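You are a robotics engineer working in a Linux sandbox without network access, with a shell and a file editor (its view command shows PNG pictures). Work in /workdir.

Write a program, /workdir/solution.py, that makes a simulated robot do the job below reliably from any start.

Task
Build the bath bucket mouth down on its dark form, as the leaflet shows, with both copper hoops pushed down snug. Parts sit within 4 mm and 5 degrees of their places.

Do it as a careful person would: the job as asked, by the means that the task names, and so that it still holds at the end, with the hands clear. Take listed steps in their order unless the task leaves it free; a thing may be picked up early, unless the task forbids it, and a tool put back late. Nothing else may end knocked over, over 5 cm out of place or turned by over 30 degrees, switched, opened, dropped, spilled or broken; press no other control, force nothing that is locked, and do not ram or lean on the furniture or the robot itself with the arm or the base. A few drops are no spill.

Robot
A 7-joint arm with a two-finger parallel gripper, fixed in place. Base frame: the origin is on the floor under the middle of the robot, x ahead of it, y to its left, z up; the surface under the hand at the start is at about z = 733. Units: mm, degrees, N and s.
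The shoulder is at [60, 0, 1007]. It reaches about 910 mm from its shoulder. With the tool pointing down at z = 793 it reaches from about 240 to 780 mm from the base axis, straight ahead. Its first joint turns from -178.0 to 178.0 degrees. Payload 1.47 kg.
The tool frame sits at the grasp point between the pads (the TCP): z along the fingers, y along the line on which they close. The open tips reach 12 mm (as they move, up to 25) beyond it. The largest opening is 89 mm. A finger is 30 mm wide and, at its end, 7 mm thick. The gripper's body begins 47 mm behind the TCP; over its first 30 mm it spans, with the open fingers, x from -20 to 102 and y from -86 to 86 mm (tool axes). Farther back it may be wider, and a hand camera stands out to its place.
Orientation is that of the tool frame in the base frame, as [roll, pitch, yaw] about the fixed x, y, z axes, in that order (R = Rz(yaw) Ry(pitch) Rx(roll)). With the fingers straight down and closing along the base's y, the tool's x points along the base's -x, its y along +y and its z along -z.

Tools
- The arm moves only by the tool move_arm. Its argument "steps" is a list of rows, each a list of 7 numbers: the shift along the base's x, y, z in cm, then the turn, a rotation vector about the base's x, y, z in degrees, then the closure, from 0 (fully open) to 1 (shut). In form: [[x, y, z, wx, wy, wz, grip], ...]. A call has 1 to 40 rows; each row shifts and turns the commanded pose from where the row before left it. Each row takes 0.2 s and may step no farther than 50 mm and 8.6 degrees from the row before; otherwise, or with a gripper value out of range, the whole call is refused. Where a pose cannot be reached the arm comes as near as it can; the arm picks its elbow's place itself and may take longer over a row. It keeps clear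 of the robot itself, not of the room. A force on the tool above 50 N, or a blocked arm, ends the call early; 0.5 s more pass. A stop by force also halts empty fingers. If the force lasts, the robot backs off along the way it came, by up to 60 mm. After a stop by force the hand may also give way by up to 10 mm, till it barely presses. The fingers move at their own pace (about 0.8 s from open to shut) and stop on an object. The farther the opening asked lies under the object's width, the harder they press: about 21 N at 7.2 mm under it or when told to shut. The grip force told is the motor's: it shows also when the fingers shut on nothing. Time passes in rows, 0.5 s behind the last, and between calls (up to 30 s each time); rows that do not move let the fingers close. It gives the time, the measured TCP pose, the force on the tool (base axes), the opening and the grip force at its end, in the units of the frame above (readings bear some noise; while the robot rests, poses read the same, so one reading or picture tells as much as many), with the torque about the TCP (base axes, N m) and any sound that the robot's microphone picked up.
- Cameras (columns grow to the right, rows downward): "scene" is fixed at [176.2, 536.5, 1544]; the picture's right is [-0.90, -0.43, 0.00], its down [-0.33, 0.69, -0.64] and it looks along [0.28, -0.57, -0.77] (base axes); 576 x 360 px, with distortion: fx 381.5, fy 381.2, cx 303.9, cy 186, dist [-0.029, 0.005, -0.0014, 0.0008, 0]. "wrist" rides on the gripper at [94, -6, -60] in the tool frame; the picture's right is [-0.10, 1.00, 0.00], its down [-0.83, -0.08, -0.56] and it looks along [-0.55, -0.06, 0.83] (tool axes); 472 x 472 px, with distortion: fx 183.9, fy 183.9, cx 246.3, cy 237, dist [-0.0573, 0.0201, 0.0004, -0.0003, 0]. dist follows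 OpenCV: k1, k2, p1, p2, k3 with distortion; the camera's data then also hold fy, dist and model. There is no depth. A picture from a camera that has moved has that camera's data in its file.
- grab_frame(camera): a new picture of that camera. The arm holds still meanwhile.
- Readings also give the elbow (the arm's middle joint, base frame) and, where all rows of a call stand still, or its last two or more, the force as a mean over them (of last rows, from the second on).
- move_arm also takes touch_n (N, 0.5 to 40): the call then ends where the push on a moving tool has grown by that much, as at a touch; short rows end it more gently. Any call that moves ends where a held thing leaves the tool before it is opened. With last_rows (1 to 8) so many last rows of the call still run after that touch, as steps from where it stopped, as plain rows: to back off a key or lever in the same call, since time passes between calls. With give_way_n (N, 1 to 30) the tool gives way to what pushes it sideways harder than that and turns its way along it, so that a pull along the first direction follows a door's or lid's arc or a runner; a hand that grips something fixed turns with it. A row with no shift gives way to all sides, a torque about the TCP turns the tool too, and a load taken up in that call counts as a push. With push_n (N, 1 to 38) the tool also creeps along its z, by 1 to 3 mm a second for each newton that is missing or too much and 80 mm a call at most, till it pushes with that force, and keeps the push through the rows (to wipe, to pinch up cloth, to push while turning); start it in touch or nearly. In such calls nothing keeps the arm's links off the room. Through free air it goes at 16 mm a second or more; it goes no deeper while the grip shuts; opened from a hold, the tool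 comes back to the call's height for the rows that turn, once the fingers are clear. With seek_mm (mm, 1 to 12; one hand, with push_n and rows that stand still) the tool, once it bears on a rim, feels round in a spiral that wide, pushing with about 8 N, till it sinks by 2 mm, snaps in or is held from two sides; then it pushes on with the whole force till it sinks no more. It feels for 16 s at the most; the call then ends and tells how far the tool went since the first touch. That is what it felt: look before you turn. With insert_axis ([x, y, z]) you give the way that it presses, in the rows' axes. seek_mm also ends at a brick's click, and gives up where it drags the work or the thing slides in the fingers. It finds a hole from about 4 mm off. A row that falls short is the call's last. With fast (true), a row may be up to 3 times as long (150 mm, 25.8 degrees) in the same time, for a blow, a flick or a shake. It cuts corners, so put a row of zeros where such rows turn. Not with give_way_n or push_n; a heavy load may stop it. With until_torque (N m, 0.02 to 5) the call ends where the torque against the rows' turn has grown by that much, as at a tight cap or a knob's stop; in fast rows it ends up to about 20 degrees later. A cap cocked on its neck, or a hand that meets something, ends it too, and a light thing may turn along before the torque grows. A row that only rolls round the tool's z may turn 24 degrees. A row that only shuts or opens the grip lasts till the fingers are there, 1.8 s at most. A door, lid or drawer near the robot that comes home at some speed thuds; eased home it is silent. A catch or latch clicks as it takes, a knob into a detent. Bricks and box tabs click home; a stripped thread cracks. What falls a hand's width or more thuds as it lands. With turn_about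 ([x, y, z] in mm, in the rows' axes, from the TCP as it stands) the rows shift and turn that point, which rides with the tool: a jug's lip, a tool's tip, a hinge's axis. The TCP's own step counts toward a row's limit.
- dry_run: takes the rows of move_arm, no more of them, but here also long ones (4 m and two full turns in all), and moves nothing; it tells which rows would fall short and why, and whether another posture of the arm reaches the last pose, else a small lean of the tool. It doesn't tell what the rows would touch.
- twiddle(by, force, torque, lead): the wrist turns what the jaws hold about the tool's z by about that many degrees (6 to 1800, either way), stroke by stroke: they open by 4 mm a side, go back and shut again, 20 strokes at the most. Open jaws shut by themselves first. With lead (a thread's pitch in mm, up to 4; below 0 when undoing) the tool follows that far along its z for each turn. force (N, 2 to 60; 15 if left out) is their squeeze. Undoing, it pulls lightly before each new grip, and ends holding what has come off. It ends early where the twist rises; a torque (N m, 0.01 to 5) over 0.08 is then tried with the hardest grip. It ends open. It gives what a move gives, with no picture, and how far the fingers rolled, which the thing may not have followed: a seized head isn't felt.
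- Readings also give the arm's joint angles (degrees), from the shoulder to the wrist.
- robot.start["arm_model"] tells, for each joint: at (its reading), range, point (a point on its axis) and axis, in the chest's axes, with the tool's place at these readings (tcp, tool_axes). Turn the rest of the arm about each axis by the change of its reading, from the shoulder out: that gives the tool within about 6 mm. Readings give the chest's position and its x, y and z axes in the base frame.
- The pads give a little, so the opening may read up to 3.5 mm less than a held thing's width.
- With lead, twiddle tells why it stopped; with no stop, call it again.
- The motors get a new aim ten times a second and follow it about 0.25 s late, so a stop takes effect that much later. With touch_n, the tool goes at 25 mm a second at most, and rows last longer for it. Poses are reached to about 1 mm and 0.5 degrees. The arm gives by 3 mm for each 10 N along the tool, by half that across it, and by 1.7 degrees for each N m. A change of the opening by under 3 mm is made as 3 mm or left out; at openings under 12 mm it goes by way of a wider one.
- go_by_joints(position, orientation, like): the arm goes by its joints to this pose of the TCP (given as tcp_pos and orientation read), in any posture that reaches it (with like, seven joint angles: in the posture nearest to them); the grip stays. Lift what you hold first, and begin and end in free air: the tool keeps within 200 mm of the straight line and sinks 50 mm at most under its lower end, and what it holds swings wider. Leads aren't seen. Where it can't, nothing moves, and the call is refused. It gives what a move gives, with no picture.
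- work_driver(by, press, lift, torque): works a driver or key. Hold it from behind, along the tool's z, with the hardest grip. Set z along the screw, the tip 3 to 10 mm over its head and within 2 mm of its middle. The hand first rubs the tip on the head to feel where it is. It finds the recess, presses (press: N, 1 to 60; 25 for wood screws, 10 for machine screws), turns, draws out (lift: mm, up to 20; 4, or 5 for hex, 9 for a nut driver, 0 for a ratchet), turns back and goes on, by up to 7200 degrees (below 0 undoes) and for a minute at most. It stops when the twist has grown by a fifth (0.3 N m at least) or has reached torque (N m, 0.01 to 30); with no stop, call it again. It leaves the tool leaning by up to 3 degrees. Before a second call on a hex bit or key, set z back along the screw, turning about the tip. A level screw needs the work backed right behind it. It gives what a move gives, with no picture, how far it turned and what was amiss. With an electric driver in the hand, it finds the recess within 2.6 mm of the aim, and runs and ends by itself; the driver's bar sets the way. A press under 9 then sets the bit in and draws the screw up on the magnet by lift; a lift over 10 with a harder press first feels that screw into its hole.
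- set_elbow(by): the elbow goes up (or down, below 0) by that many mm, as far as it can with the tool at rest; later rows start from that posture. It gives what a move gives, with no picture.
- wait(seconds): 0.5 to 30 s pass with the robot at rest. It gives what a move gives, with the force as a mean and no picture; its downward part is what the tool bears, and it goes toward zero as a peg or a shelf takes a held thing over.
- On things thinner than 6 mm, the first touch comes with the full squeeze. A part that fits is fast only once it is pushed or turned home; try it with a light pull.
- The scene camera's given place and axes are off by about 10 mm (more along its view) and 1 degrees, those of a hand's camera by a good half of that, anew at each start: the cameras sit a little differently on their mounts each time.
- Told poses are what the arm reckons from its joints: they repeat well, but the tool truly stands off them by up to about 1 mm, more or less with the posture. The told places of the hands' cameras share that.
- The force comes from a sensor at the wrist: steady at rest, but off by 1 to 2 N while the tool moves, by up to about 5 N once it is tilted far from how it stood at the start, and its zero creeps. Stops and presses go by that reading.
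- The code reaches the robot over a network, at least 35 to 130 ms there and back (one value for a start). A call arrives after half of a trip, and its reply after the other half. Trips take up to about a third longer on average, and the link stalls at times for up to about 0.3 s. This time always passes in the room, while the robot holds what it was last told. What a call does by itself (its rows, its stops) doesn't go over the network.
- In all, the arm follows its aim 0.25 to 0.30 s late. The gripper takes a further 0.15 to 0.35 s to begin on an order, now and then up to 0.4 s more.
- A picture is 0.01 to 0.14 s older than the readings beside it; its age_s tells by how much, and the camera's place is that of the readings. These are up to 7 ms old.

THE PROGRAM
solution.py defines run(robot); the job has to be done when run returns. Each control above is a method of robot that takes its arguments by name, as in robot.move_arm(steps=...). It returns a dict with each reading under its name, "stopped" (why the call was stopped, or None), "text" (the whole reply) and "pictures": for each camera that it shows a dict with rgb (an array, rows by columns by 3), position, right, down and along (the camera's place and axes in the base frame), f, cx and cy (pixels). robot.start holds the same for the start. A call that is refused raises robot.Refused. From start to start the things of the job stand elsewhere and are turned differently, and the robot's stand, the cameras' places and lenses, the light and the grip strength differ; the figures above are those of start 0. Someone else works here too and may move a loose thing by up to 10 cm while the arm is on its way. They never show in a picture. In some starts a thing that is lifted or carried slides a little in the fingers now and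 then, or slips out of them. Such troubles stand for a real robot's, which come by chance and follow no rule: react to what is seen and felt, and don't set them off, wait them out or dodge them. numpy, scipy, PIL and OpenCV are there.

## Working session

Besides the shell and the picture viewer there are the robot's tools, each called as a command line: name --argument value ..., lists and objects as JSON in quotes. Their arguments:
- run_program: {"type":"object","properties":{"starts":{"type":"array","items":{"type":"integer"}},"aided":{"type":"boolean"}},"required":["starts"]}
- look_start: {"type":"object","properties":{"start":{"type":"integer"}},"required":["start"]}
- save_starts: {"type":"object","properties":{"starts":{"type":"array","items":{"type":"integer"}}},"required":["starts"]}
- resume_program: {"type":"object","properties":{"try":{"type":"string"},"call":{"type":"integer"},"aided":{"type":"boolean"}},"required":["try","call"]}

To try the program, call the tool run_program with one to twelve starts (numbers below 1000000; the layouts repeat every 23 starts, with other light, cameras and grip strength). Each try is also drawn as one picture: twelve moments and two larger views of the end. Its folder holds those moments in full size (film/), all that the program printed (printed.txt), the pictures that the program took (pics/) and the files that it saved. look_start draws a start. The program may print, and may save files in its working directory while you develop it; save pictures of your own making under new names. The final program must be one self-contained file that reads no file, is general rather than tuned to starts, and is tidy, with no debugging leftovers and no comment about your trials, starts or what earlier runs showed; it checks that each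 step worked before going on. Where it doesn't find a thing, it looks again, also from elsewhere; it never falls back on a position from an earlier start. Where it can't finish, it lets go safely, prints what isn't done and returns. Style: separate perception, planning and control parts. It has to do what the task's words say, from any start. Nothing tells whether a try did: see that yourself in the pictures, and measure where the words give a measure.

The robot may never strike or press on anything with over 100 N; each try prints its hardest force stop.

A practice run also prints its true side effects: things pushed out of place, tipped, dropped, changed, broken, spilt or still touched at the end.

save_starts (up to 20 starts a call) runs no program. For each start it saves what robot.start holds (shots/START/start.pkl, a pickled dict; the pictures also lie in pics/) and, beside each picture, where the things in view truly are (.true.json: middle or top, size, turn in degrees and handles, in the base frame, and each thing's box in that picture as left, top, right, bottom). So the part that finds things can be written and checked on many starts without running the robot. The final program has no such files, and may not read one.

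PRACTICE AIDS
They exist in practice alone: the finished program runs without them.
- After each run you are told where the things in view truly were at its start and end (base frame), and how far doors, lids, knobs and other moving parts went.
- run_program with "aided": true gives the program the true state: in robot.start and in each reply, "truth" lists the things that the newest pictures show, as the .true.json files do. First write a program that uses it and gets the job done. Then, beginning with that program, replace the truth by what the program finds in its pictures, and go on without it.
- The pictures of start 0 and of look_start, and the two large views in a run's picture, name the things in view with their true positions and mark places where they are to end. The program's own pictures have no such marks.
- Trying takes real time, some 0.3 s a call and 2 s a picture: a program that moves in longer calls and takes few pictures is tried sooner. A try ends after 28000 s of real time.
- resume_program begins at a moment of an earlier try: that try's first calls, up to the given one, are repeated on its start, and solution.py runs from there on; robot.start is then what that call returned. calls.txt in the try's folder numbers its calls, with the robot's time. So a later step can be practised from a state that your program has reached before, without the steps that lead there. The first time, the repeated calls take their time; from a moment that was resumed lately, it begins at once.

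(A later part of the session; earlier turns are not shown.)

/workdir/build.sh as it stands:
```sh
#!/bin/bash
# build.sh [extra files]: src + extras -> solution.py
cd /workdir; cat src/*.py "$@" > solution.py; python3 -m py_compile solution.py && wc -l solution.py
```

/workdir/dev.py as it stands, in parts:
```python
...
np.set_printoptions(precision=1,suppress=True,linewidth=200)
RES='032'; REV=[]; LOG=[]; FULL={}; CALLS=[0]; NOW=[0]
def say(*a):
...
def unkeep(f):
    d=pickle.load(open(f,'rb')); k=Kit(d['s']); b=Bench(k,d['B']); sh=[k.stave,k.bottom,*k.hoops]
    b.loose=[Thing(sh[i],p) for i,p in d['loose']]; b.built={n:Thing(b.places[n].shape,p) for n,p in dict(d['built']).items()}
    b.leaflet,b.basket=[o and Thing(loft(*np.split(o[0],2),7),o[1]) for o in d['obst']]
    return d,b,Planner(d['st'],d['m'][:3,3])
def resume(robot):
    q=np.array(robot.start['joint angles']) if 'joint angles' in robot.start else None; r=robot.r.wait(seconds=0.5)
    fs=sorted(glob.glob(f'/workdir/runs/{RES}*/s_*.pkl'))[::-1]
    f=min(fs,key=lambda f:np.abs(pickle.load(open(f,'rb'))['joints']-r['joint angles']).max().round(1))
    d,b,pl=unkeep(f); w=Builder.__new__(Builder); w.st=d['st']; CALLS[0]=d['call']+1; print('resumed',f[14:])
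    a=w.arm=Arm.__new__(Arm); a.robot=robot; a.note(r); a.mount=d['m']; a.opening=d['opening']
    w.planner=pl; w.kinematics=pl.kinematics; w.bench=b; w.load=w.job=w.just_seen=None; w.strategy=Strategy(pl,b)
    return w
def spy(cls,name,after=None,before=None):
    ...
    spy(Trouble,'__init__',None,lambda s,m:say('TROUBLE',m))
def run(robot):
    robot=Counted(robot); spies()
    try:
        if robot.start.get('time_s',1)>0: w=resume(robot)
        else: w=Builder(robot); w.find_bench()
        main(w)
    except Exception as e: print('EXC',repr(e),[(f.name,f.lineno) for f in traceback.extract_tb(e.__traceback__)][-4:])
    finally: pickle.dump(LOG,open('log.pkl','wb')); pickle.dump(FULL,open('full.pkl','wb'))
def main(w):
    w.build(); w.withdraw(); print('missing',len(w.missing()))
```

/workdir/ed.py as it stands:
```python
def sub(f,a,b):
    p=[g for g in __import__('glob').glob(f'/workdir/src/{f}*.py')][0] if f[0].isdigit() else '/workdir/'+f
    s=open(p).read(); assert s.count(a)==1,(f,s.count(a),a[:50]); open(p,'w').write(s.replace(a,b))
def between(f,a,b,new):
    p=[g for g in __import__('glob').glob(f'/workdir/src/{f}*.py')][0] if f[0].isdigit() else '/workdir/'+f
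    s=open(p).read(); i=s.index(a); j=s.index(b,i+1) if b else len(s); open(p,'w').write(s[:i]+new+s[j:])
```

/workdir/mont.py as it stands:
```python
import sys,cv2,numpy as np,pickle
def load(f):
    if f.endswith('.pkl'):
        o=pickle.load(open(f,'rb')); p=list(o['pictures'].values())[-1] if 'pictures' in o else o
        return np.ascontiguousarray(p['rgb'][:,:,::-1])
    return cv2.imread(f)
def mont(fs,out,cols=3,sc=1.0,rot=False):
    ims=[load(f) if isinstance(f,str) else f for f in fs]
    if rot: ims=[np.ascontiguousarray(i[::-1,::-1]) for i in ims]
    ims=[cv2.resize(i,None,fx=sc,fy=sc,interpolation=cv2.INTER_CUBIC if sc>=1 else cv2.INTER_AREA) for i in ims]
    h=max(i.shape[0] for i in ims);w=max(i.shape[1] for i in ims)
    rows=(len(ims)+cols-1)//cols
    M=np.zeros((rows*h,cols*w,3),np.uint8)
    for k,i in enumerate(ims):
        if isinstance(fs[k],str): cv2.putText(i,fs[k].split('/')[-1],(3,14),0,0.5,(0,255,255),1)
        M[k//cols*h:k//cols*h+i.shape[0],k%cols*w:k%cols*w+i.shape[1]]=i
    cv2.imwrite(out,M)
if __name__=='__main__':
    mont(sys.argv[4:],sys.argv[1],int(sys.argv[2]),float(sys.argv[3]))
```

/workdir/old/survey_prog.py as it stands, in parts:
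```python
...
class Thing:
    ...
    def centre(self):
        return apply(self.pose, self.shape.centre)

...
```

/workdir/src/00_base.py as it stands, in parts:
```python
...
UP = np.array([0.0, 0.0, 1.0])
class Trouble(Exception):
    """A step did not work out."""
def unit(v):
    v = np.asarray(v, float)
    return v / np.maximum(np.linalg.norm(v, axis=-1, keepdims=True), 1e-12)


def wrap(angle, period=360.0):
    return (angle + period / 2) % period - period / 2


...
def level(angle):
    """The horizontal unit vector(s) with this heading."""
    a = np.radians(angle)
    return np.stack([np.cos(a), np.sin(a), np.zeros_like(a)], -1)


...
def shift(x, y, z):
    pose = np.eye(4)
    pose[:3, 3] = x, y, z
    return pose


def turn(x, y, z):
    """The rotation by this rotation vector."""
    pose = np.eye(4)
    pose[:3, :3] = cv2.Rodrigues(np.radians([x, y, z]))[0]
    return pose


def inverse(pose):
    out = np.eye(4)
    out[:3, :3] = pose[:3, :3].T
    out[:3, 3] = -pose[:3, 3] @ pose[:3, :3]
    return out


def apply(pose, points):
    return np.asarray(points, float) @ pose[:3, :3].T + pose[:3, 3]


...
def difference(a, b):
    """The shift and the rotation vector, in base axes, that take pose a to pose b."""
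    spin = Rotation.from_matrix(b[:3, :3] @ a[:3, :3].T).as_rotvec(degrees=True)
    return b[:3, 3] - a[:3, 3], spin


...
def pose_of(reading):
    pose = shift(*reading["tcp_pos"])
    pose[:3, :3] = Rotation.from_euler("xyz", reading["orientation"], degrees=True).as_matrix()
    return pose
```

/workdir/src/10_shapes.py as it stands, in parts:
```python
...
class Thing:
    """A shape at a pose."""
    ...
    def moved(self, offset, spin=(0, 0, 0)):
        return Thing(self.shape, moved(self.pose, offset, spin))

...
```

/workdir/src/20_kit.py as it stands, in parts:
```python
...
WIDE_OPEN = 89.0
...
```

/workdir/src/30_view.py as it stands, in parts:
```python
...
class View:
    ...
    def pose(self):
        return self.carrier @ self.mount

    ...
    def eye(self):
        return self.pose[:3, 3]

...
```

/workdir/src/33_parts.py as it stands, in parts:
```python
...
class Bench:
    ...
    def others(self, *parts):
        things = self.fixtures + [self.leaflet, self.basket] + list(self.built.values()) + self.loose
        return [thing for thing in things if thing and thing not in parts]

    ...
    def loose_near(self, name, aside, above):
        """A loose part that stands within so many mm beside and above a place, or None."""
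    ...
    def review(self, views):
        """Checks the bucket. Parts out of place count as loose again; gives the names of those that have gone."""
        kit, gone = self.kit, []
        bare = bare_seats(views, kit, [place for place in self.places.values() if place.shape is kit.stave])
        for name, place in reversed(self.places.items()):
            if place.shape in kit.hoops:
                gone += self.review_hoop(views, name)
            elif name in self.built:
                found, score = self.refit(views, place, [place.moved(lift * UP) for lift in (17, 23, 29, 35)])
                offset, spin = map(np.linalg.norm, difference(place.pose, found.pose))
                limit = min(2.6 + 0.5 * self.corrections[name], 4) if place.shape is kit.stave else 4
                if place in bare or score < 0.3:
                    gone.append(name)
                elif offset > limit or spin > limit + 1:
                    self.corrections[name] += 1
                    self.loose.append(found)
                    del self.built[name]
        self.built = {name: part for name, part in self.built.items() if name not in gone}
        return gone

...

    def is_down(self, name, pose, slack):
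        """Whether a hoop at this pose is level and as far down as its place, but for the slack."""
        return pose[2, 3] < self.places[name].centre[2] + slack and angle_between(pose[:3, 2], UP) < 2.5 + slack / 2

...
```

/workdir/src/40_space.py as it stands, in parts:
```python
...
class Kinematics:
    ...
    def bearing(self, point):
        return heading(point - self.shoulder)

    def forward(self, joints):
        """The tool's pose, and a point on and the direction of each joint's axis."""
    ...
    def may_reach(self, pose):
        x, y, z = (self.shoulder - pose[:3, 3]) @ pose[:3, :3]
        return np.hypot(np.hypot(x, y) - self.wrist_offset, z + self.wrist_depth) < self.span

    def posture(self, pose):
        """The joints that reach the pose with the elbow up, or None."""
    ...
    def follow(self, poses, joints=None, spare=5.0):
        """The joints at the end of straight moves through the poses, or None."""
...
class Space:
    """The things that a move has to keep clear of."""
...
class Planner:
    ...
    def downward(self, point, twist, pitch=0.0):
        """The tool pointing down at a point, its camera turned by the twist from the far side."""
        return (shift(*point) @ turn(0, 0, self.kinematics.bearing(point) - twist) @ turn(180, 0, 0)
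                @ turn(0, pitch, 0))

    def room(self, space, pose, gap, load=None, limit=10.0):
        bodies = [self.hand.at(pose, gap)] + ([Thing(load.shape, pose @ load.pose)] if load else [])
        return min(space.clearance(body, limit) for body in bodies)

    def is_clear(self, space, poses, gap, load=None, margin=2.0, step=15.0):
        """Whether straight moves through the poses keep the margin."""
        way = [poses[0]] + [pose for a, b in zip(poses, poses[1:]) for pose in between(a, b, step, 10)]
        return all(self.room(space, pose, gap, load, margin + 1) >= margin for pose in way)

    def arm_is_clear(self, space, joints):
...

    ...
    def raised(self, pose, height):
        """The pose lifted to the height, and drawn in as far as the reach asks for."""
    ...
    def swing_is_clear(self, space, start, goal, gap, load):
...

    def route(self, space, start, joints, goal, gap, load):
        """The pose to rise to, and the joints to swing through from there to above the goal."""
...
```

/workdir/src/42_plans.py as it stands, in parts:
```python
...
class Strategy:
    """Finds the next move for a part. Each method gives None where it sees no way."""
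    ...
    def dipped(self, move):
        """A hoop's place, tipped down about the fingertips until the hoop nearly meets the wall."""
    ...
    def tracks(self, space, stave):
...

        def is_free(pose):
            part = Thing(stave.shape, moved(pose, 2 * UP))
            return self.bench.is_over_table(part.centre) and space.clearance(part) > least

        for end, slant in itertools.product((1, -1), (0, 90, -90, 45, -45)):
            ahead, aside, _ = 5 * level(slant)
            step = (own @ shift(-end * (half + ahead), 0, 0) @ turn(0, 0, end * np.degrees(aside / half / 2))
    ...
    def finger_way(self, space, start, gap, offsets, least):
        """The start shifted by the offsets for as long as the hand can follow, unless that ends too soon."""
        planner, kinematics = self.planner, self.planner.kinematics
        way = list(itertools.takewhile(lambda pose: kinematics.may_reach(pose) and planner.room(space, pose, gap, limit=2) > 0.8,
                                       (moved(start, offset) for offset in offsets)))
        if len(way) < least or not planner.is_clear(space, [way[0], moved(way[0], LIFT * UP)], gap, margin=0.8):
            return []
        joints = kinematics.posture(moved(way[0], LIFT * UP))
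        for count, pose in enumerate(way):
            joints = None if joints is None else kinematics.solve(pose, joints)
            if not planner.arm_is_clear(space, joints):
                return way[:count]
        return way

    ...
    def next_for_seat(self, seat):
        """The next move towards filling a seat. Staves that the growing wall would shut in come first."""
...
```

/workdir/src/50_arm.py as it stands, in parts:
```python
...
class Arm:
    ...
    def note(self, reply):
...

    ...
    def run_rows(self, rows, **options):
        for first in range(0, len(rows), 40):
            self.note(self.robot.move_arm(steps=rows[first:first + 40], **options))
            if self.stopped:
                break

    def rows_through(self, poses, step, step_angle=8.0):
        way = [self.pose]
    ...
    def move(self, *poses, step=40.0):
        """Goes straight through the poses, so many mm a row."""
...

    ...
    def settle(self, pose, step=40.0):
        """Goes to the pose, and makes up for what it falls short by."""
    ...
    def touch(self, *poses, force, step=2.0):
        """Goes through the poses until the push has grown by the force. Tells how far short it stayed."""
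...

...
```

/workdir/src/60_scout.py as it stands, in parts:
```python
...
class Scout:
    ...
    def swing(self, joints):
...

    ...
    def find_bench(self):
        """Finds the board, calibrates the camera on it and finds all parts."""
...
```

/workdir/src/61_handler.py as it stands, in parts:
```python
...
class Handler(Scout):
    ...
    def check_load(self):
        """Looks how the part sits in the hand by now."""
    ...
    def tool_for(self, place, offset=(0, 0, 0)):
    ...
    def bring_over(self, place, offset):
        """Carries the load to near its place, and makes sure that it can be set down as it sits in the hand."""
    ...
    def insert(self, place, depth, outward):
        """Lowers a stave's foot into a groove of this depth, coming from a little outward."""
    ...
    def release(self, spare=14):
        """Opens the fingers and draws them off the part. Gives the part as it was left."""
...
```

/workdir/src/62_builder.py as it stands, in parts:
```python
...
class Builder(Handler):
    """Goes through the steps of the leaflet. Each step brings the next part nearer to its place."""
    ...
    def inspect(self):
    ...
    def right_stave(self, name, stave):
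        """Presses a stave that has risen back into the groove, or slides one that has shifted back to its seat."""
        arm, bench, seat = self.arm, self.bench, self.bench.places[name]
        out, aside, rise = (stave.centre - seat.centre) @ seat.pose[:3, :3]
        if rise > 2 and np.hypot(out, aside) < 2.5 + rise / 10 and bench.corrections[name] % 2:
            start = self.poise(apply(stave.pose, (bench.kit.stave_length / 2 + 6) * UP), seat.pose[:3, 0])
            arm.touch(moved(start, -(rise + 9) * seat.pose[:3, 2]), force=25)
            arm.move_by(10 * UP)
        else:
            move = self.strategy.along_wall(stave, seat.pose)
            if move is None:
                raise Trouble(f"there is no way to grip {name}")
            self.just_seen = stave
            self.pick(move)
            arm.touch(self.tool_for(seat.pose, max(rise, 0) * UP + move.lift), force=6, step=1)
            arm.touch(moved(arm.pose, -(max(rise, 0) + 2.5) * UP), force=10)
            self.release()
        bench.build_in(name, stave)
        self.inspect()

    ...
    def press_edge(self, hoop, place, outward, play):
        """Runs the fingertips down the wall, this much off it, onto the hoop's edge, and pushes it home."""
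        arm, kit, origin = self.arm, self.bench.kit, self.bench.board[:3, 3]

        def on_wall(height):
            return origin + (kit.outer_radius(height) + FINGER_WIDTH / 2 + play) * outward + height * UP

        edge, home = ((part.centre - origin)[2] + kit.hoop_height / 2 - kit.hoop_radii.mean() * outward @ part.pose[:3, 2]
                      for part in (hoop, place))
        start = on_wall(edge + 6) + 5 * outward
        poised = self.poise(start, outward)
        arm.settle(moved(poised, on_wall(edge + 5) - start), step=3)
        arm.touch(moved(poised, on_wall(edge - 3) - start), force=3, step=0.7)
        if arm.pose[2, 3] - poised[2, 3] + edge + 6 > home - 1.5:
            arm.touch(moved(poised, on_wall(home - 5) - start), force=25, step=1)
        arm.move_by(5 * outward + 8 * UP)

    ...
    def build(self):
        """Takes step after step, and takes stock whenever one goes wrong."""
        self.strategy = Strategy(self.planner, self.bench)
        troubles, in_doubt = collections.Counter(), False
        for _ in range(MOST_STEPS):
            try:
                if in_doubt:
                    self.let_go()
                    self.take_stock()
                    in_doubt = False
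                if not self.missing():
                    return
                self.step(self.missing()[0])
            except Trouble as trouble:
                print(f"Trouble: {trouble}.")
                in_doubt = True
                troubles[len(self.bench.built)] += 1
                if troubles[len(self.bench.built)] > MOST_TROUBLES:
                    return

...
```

View /workdir/v/p.png

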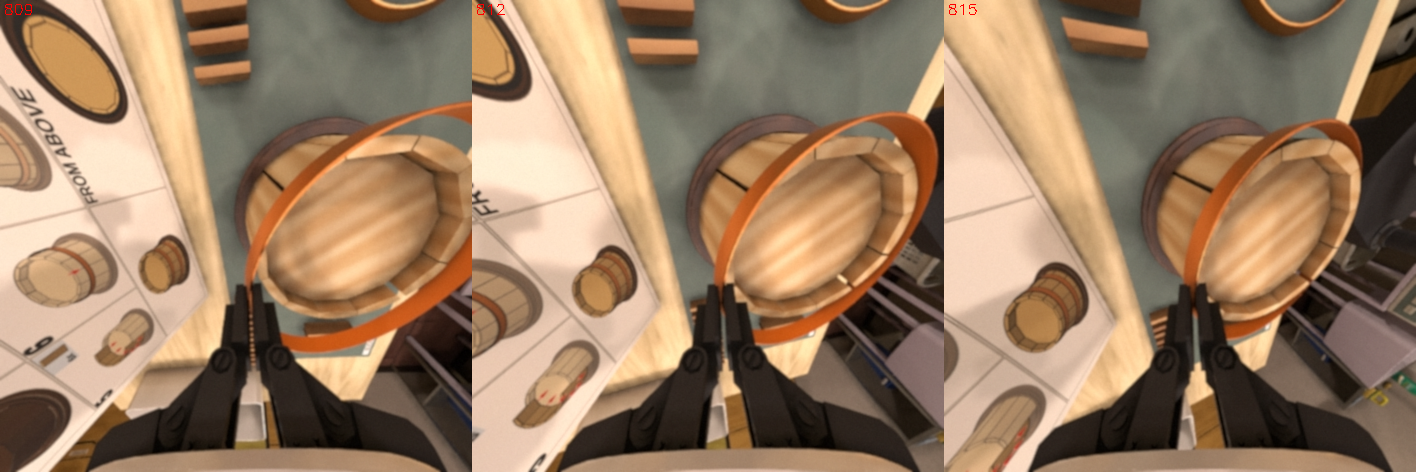

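```bash
cd /workdir && cat ed.py && cp -r src old/src_035 && cat > e7.py <<'E'
from ed import *
between('40',"    def solve(self, pose, joints","    def may_reach",'''    def slack(self, joints):
        """How far the arm is from its limits: in degrees for the joints, in mm for the stretch."""
        stretch = np.linalg.norm(self.forward(joints)[1][5] - self.shoulder)
        return min(*(joints - self.low), *(self.high - joints), self.span - stretch)

    def solve(self, pose, joints, elbow_up=False, spare=SPARE):
        """The joints nearest to the given ones that reach the pose with some slack to spare, or None."""
        joints = np.array(joints, float)
        for _ in range(25):
            now, points, axes = self.forward(joints)
            error = np.r_[(pose[:3, 3] - now[:3, 3]) / 300, cv2.Rodrigues(pose[:3, :3] @ now[:3, :3].T)[0].ravel()]
            if np.abs(error).max() < 0.002:
                joints[6] = wrap(joints[6]) if elbow_up else joints[6]
                return joints if self.slack(joints) > spare else None
            jacobian = np.vstack([np.cross(axes, now[:3, 3] - points).T / 300, axes.T])
            jacobian[:, 2] *= not elbow_up
            step = jacobian.T @ np.linalg.solve(jacobian @ jacobian.T + 0.001 * np.eye(6), error)
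            joints += np.degrees(step / max(1, np.abs(step).max() / 0.5))
        return None

''')
E
sed -n 1,30p ed.py >/dev/null; python - <<'E'
import pickle,glob,numpy as np,sys
sys.path.insert(0,'/workdir')
from lib import *
st,b,pl=unkeep('runs/035_start33/s_0794.pkl'); K=pl.kinematics
for q4 in (20,23,26,30,35,40,45):
    q=np.array([43.6,65.4,0.9,q4,3.2,111.3,95.3]); print(q4,K.span-np.linalg.norm(K.forward(q)[1][5]-K.shoulder))
m=[]
for f in glob.glob('runs/03[25]*/full.pkl'):
    F=pickle.load(open(f,'rb')); Q=np.array([v[2]['joint angles'] for v in F.values() if len(v)>2 and 'joint angles' in v[2]]); print(f[5:16],Q.min(0),Q.max(0))
E
```

```text
def sub(f,a,b):
    p=[g for g in __import__('glob').glob(f'/workdir/src/{f}*.py')][0] if f[0].isdigit() else '/workdir/'+f
    s=open(p).read(); assert s.count(a)==1,(f,s.count(a),a[:50]); open(p,'w').write(s.replace(a,b))
def between(f,a,b,new):
    p=[g for g in __import__('glob').glob(f'/workdir/src/{f}*.py')][0] if f[0].isdigit() else '/workdir/'+f
    s=open(p).read(); i=s.index(a); j=s.index(b,i+1) if b else len(s); open(p,'w').write(s[:i]+new+s[j:])
20 0.20857087572733235
23 0.0001830901843504762
26 0.23342873390890873
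30 1.231081829586742
35 3.5797912785483277
40 7.148177986078736
45 11.929305441191332
035_start27 [   0.6  -17.5   -8.3   37.5  -77.4   17.  -162.1] [ 95.6  78.6  25.2 137.   39.7 106.8 170. ]
032_start2/ [ -55.9  -39.8  -24.    39.9  -95.7   -1.3 -168.6] [ 45.4  61.   13.9 154.4  63.8 123.5 164.3]
032_start15 [ -63.5  -35.1  -51.2   39.2  -84.9   16.2 -166.5] [ 65.4  73.6  14.4 153.6  64.6 107.5 169.3]
035_start23 [ -73.2  -42.2   -9.3   37.5 -103.3   10.2 -162. ] [ 36.4  58.3  26.1 159.6  83.4 110.8 163.3]
035_start29 [ -64.8  -30.4  -51.    44.9  -80.4   11.2 -167.1] [ 61.6  70.6   9.2 152.6  66.  117.1 169.6]
035_start25 [ -56.4  -32.7  -12.9   59.5  -13.6   14.1 -152.5] [ 43.2  45.1  12.5 153.   63.9 110.4 160.7]
035_start32 [ -55.   -40.3  -11.    37.6  -96.5   12.9 -165.6] [ 52.2  66.6  23.7 158.3  59.  112.8 159.1]
032_start8/ [ -60.   -32.8   -9.2   38.4  -13.4   -2.9 -168.8] [ 43.1  74.7  16.6 161.   66.5 122.7 167. ]
035_start34 [ -41.5  -33.6  -16.5   34.8  -77.    16.3 -153.6] [ 62.4  71.6  16.4 155.3  58.2 119.9 169.4]
035_start30 [  -9.8  -31.    -9.2   38.5  -81.3  -24.3 -151.4] [100.3  75.4  54.7 166.2 101.2 105.  168.2]
035_start33 [   0.7  -16.6  -17.2   23.4  -84.4   10.  -149.4] [ 90.8  79.6  13.8 137.4  57.3 111.4 166.6]
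032_start5/ [   7.8  -15.6   -6.    39.8  -80.2   17.8 -153.3] [ 94.4  75.2  11.6 137.5  76.3 103.8 167.6]
032_start1/ [ -70.1  -26.7  -11.1   37.5  -70.1   16.6 -163.9] [ 50.4  77.8  45.6 149.2  54.8 118.  167.8]
032_start3/ [ -61.1  -39.7  -26.8   58.7  -52.2   16.3 -168.8] [ 40.7  55.6  10.7 153.3  63.  126.2 167.4]
```

```bash
cd /workdir && cat >> e7.py <<'E'
sub('40',"ARM_RADIUS = 60.0\n","ARM_RADIUS = 60.0\nSPARE = 5.0\nLEAST_SPARE = 1.5\n")
sub('40',"    def posture(self, pose):","    def posture(self, pose, spare=SPARE):")
sub('40',"return self.solve(pose, seed, elbow_up=True)","return self.solve(pose, seed, elbow_up=True, spare=spare)")
between('40',"    def follow(self","    def sweep",'''    def follow(self, poses):
        """The joints at the end of straight moves through the poses, or None."""
        joints = self.posture(poses[0])
        for a, b in zip(poses, poses[1:]):
            for pose in between(a, b, 60, 15):
                joints = None if joints is None else self.solve(pose, joints)
        return joints

''')
sub('40','''        return self.room(space, pose, WIDE_OPEN, limit=25) > 22 and self.arm_is_clear(space, self.kinematics.posture(pose))
''','''        return (self.room(space, pose, WIDE_OPEN, limit=25) > 22
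                and self.arm_is_clear(space, self.kinematics.posture(pose)))
''')
between('40',"    def raised(self","    def stops",'''    def ascent(self, space, pose, joints, gap, load=None):
        """Poses, with their joints, that lead up from a pose: straight up where they can, else aside or turning."""
        kinematics, margin = self.kinematics, self.room(space, pose, gap, load, 6.0) - 1.5
        for _ in range(30):
            here, spare = pose[:3, 3], min(kinematics.slack(joints) - 0.1, SPARE)
            inward = -level(kinematics.bearing(here))
            easing = 6 * unit(difference(pose, self.downward(here, 0.9 * joints[6]))[1])
            for share, spin in itertools.product((0, 0.3, -0.3, 0.8, -0.8, 3, -3), (0 * UP, easing)):
                goal = moved(pose, 20 * unit(UP + share * inward), spin)
                reached = kinematics.solve(goal, joints, spare=spare)
                if reached is not None and self.is_clear(space, between(pose, goal, 11, 10), gap, load, margin):
                    pose, joints = goal, reached
                    yield pose, joints
                    break
            else:
                return

''')
between('40',"    def route(self",None,'''    def route(self, space, start, joints, goal, gap, load):
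        """The poses to rise through, the joints to swing through, and the poses that lead down to the goal."""
        ways = [(start, joints)], [(goal, self.kinematics.posture(goal, LEAST_SPARE))]
        if ways[1][0][1] is not None and self.room(space, goal, gap, load) > -0.5:
            ascents = [self.ascent(space, *way[0], gap, load) for way in ways]
            for height in (max if load else min)(start[2, 3], goal[2, 3]) + np.arange(-5, 450, 20):
                for way, ascent in zip(ways, ascents):
                    while way[-1][0][2, 3] < height and (step := next(ascent, None)):
                        way.append(step)
                first, last = (way[-1][1] for way in ways)
                stops = self.stops(first, last)
                if all(self.swing_is_clear(space, *leg, gap, load) for leg in zip([first] + stops, stops)):
                    return [pose for pose, _ in ways[0][1:]], stops, [pose for pose, _ in reversed(ways[1])]
        raise Trouble("there is no free way to a pose")


''')
between('60',"        above, stops = self.planner.route","    def viewpoint",'''        space = Space(self.bench.others())
        up, stops, down = self.planner.route(space, arm.pose, arm.joints, goal, arm.gap, self.load)
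        if up:
            arm.move(*up)
        for joints in stops:
            self.swing(joints)
        arm.move(*down, step=22)

''')
sub('62','''        self.arm.move(self.planner.raised(self.arm.pose, self.bench.table_height + 230))
''','''        arm = self.arm
        way = self.planner.ascent(Space(self.bench.others()), arm.pose, arm.joints, arm.gap)
        arm.move(*(pose for pose, _ in way if pose[2, 3] < self.bench.table_height + 260))
''')
between('62',"        self.bring_over(move.place, 45 * UP)","        self.release()\n        self.inspect()\n\n    def press_hoop",'''        tilts = [move.place] + between(move.place, self.strategy.dipped(move), 1, 1)

        def tool_at(height):
            return min((self.tool_for(place, height * UP) for place in tilts), key=lambda pose: pose[2, 2])

        self.bring_over(move.place, 80 * UP)
        for height in (35, 15):
            arm.settle(tool_at(height), step=10)
            self.check_load()
        arm.settle(tool_at(11), step=8)
        arm.touch(tool_at(0), force=4)
        arm.touch(*between(arm.pose, self.tool_for(tilts[-1]), 1, 1), force=4)
''')
sub('42','''        places = [over @ turn(0, 0, spin) for spin in range(0, 360, 30)]
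''','''        places = [over @ turn(0, 0, spin) for spin in range(0, 360, 30)]
        places.sort(key=lambda place: abs(np.hypot(*apply(place, (kit.hoop_radii[0], 0, 0))[:2]) - EASY_REACH))
''')
sub('42',"RUN_UP = 2.5\n","EASY_REACH = 490.0\nRUN_UP = 2.5\n")
E
python e7.py; grep -n "raised\|follow(" src/*.py; sed -n '/^def bare_seats/,/^class Bench/p' src/33_parts.py; sed -n '/^def find_band/,/^def /p' src/33_parts.py
```

```text
src/33_parts.py:269:        """The part, raised out of the table or the board if it seems to be sunk into them."""
src/40_space.py:78:    def follow(self, poses):
src/40_space.py:160:            joints = self.kinematics.follow([moved(pose, LIFT * UP), pose])
src/41_grips.py:87:                    and planner.kinematics.follow([before, pose, moved(pose, LIFT * UP)]) is not None):
src/42_plans.py:47:                and planner.arm_is_clear(space, planner.kinematics.follow([above, behind, pose]))
src/60_scout.py:88:                    and self.planner.arm_is_clear(space, self.kinematics.follow(way))):
def bare_seats(views, kit, seats):
    """Those of the seats at which the views show the dark form rather than light wood."""
    faces, lips = {}, []
    spots = [[(x, y, z) for y in (-10, 0, 10)] for x, z in ((4, 5), (10, -42.5 * kit.scale))]
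    for seat, view in itertools.product(seats, views):
        if unit(view.eye - seat.centre) @ seat.pose[:3, 0] > 0.3:
            red, _, blue = sample(view.rgb, view.project(apply(seat.pose, spots))).mean(1).T
            faces.setdefault(seat, []).append((red - blue)[0])
            lips.append((red - blue)[1])
    return [seat for seat, warmth in faces.items() if max(warmth) < np.median(lips) + 19]


def fit_load(view, load):
    """A held part as the view shows it, in the tool's frame, and its score. It may have slid or sagged."""
    tool, pads, chance = view.carrier, shift(0, 0, 18), np.random.default_rng(0)
    across, pivot = load.pose[1, :3] ** 2, (inverse(load.pose) @ pads)[:3, 3]
    stiffness = 0.3 + 8 * np.r_[across, 1 - across[:2], across[0]]
    down, sag = unit(-tool[2, :3] * (1, 0, 1) + (0, 0, 0.1)), 0.15 * np.cross(tool[2, :3], load.centre - pads[:3, 3])
    fits = []
    for size in np.linspace(0, 1, 60):
        slide = size * (chance.uniform(0, 12) * down + chance.normal(0, (3, 0, 3)))
        spin = size * chance.normal(0, (0, 10, 0)) + chance.uniform(0, size > 0) * sag
        start = Thing(load.shape, tool @ shift(*slide) @ pads @ turn(*spin) @ inverse(pads) @ load.pose)
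        found, score = fit([view], start, (), WIDE if len(fits) % 2 else ROUGH, stiffness, pivot)
        held = Thing(load.shape, inverse(tool) @ found.pose)
        change = sum(map(np.linalg.norm, difference(load.pose, held.pose)))
        fits.append((score + copper_bonus(view, found) - min(0.01 * change, 0.08), held, score))
    return max(fits, key=lambda entry: entry[0])[1:]


def find_leaflet(lines, board, table):
    """The leaning sheet behind the board, as a wedge; None if the lines show none."""
    local = apply(inverse(board), lines)
    lines = lines[(local[..., 0].min(1) > 150) & (lines[..., 2].min(1) > table + 25)]
    lengths = np.linalg.norm(lines[:, 1] - lines[:, 0], axis=1)
    found = [(800, None, None)]
    for line in lines[(lengths > 50) & (np.abs(lines[:, 1, 2] - lines[:, 0, 2]) < 4)][:40]:
        back = np.cross(line[1] - line[0], UP)
        for lean in range(10, 46, 2):
            sheet = frame(line.mean(0), UP, x=back * (back @ board[:3, 0])) @ turn(0, lean, 0)
            on = np.abs(apply(inverse(sheet), lines)[..., 0]).max(1) < 4
            found.append((lengths[on].sum(), sheet, lines[on]))
    _, sheet, lines = max(found, key=lambda entry: entry[0])
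    if sheet is None:
        return None
    ends = apply(inverse(sheet), lines)[..., 1].ravel()
    ends = max((ends[(ends >= first) & (ends < first + LEAFLET_WIDTH)] for first in ends), key=len)
    ys = np.percentile(ends, (0.5, 99.5)) + (-8, 8)
    foot = (table - sheet[2, 3]) / sheet[2, 2]
    return Thing(box((-2, 80), ys, (foot, foot + 0.75 * (ys[1] - ys[0])), spacing=8), sheet)


def find_basket(lines, scores, table):
    """The basket, from the corner that two sides of its rim make; None if the lines show none."""
    lengths = np.linalg.norm(lines[:, 1] - lines[:, 0], axis=1)
    keep = (lines[..., 2].min(1) > table + 45) & (np.ptp(lines[..., 2], axis=1) < 12) & (lengths > 55)
    lines, weights = lines[keep], (lengths * scores ** 2)[keep]
    found = [(25, None, None)]
    for a, b in itertools.permutations(lines[:40], 2):
        u, v = unit((a[1] - a[0]) * (1, 1, 0)), unit((b[1] - b[0]) * (1, 1, 0))
        corner = a.mean(0) + u * (u @ (b.mean(0) - a.mean(0)))
        rim = frame(corner, UP, x=a.mean(0) - corner)
        if abs(u @ v) < 0.1 and (b.mean(0) - corner) @ rim[:3, 1] > 0:
            local = apply(inverse(rim), lines)
            arms = [((np.abs(local[..., 1 - k]) < 8) & (np.abs(local[..., k] - 150) < 160)
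                     & (np.abs(local[..., 2]) < 10)).all(1) for k in (0, 1)]
            if min(arm.sum() for arm in arms) > 0:
                rim = rim @ shift(*(np.average(local[arms[1 - k], :, k].mean(1), weights=weights[arms[1 - k]])
                                    for k in (0, 1)), local[arms[0] | arms[1], :, 2].mean())
                found.append((2 * np.sqrt(weights[arms[0]].sum() * weights[arms[1]].sum()), rim, rim[2, 3] - table))
    _, rim, height = max(found, key=lambda entry: entry[0])
    if rim is None:
        return None
    outline = np.array([(-3, 10, 0), (10, -3, 0), (325, -3, 0), (325, 325, 0), (-3, 325, 0)])
    return Thing(loft(outline - height * UP, outline + 3 * UP, spacing=6), rim)


class Bench:
def find_band(views, kit, board, heights):
    """The pose of the clearest copper band round the wall, its middle at one of these heights, and its contrast."""
    ways, levels = level(np.arange(0, 360, 3.0)), np.arange(0, 200, 0.5)
    wall = apply(board, ways[:, None] * (kit.outer_radius(levels) + kit.hoop_wall / 2)[:, None] + levels[:, None] * UP)
    facing = [np.maximum(ways @ unit(apply(inverse(board), view.eye) * (1, 1, 0)) - 0.55, 1e-6) ** 2 for view in views]
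    unrolled = np.ma.average(np.ma.stack([view.redness(wall) for view in views]), 0,
                             np.repeat(np.array(facing)[..., None], len(levels), 2))
    unrolled = unrolled.filled(np.ma.median(unrolled))
    band = np.clip(kit.hoop_height + 0.5 - np.abs(np.arange(-30, 31)), 0, 1)
    contrast = ndimage.correlate1d(unrolled, band / band.sum() - (1 - band) / (1 - band).sum(), axis=1)
    found = []
    for tilt in itertools.product(np.arange(-16, 16.1, 0.5), repeat=2):
        lean = turn(*tilt, 0)
        at = 2 * (heights[:, None] + kit.hoop_radii.mean() * ways @ lean[2, :3])
        scores = contrast[np.arange(len(ways)), at.round().astype(int).clip(0)].mean(1)
        found.append((board @ shift(0, 0, heights[scores.argmax()]) @ lean, scores.max()))
    return max(found, key=lambda entry: entry[1])


def bare_seats(views, kit, seats):
```

```bash
cd /workdir && cat > e8.py <<'E'
from ed import *
sub('33','''                offset, spin = map(np.linalg.norm, difference(place.pose, found.pose))
''','''                if self.is_hooped():
                    found = Thing(place.shape, place.pose @ shift(0, 0, found.centre[2] - place.centre[2]))
                offset, spin = map(np.linalg.norm, difference(place.pose, found.pose))
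''')
sub('33','''    def is_down(self''','''    def is_hooped(self):
        """Whether a hoop is so far down that the parts inside it can be off only in height."""
        return any(name in self.built or self.loose_near(name, 5, 12)
                   for name, place in self.places.items() if place.shape in self.kit.hoops)

    def is_down(self''')
sub('62','''        if rise > 2 and np.hypot(out, aside) < 2.5 + rise / 10 and bench.corrections[name] % 2:
''','''        has_risen = rise > 2 and np.hypot(out, aside) < 2.5 + rise / 10
        if bench.is_hooped() or has_risen and bench.corrections[name] % 2:
''')
sub('62',"-(max(rise, 0) + 2.5) * UP), force=10)","-(max(rise, 0) + 4) * UP), force=10)")
sub('62','''        edge, home = ((part.centre - origin)[2] + kit.hoop_height / 2 - kit.hoop_radii.mean() * outward @ part.pose[:3, 2]
                      for part in (hoop, place))
''','''        def edge_of(part):
            slope = -outward @ part.pose[:3, 2]
            return (part.centre - origin)[2] + kit.hoop_height / 2 + kit.hoop_radii.mean() * slope

        edge, home = edge_of(hoop), edge_of(place)
''')
sub('50','''            self.note(self.robot.move_arm(steps=rows[first:first + 40], **options))
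''','''            try:
                self.note(self.robot.move_arm(steps=rows[first:first + 40], **options))
            except self.robot.Refused as refusal:
                raise Trouble(f"a move was refused: {refusal}") from refusal
''')
between('62',"def run(robot):",None,'''def run(robot):
    builder = Builder(robot)
    for stage in (builder.build, builder.withdraw):
        try:
            stage()
        except Exception as error:
            print(f"Gave up: {error}.")
    missing = builder.missing() if builder.bench else ["all parts"]
    print(f"Not in place: {', '.join(missing)}." if missing else "The bucket is built, with both hoops pushed down.")
''')
sub('62','''        self.strategy = Strategy(self.planner, self.bench)
''','''        self.find_bench()
        self.strategy = Strategy(self.planner, self.bench)
''')
sub('62',"            except Trouble as trouble:","            except (Trouble, ValueError) as trouble:")
sub('42','''        way = list(itertools.takewhile(lambda pose: kinematics.may_reach(pose) and planner.room(space, pose, gap, limit=2) > 0.8,
                                       (moved(start, offset) for offset in offsets)))
''','''
        def is_free(pose):
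            return kinematics.may_reach(pose) and planner.room(space, pose, gap, limit=2) > 0.8

        way = list(itertools.takewhile(is_free, (moved(start, offset) for offset in offsets)))
''')
sub('dev.py',"else: w=Builder(robot); w.find_bench()","else: w=Builder(robot)")
sub('dev.py',"w.strategy=Strategy(pl,b)\n","w.strategy=Strategy(pl,b); w.find_bench=lambda:None\n")
sub('dev.py',"RES='032'","RES='036'")
E
python e8.py; cat > x3.py <<'E'
from lib import *
def probe(pl,sp,pose,q,goal,gap,load):
  t=time.time(); up,stops,down=pl.route(sp,pose,q,goal,gap,load); print(time.time()-t,len(up),stops,len(down))
  for w in ([pose]+up,down): print([ (np.round(difference(a,b)[0]).astype(int).tolist(),round(np.linalg.norm(difference(a,b)[1]))) for a,b in zip(w,w[1:])])
st,b,pl=unkeep('runs/035_start25/s_0172.pkl'); F=pickle.load(open('runs/035_start25/full.pkl','rb'))
r=F[184][2]; pose=pose_of(r); q=np.array(r['joint angles'])
S=Strategy(pl,b); seat=b.places['stave 3'].pose; m=S.next_for_seat(seat); b.loose.remove(m.part)
load=Thing(m.part.shape,inverse(m.grasp.pose)@m.part.pose); kit=b.kit
foot = shift(0, 0, -kit.stave_length / 2)
place=seat @ foot @ shift(-0.6, 0, 0) @ turn(0, 1, 0) @ inverse(foot); depth=kit.lip-kit.floor; across=unit(place[:3, 0] * (1, 1, 0))
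goal=moved(place@inverse(load.pose),(depth+25)*UP+12*across); probe(pl,Space(b.others()),pose,q,goal,10.5,load)
st,b,pl=unkeep('runs/035_start30/s_0827.pkl'); F=pickle.load(open('runs/035_start30/full.pkl','rb'))
r=F[839][2]; pose=pose_of(r); q=np.array(r['joint angles'])
S=Strategy(pl,b); seat=b.places[[n for n in b.places if n not in b.built][0]].pose; m=S.next_for_seat(seat); b.loose.remove(m.part)
load=Thing(m.part.shape,inverse(m.grasp.pose)@m.part.pose); kit=b.kit
goal=moved(m.place@inverse(load.pose),(kit.slot_height+25)*UP); probe(pl,Space(b.others()),pose,q,goal,44,load)
st,b,pl=unkeep('runs/035_start32/s_0426.pkl'); F=pickle.load(open('runs/035_start32/full.pkl','rb'))
r=[F[k][2] for k in range(440,447) if 'joint angles' in F[k][2]][-1]; pose=pose_of(r); q=np.array(r['joint angles'])
S=Strategy(pl,b); seat=b.places[[n for n in b.places if n not in b.built][0]].pose; m=S.next_for_seat(seat)
probe(pl,Space(b.others()),pose,q,m.grasp.before,r['finger_gap'],None)
E
python x3.py; nproc; awk 'length>120{print FILENAME": "FNR}' src/*.py
```

```text
0.12468433380126953 6 [array([ -18.1,  -14.3,    0. ,  128.5,   -3.1,   66.3, -166.3])] 6
[([0, 0, 20], 0), ([0, 0, 20], 0), ([0, 0, 20], 0), ([0, 0, 20], 0), ([0, 0, 20], 0), ([0, 0, 20], 0)]
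[([0, 0, -20], 0), ([0, 0, -20], 0), ([0, 0, -20], 0), ([0, 0, -20], 0), ([5, -2, -19], 6)]
0.046302080154418945 4 [array([ 43.4,  43. ,   0.2,  89.9, -79.2,  72.1, 130.1])] 2
[([0, 0, 20], 6), ([0, 0, 20], 6), ([0, 0, 20], 0), ([0, 0, 20], 0)]
[([0, 0, -20], 0)]
0.09020781517028809 0 [array([-30. ,  54. ,   1.3,  46.8,  -9.5,  93.1, -30.4])] 5
[]
[([0, 0, -20], 0), ([0, 0, -20], 0), ([0, 0, -20], 0), ([0, 0, -20], 6)]
2
```

```bash
cd /workdir && ./build.sh dev.py
```

```text
2343 solution.py
```

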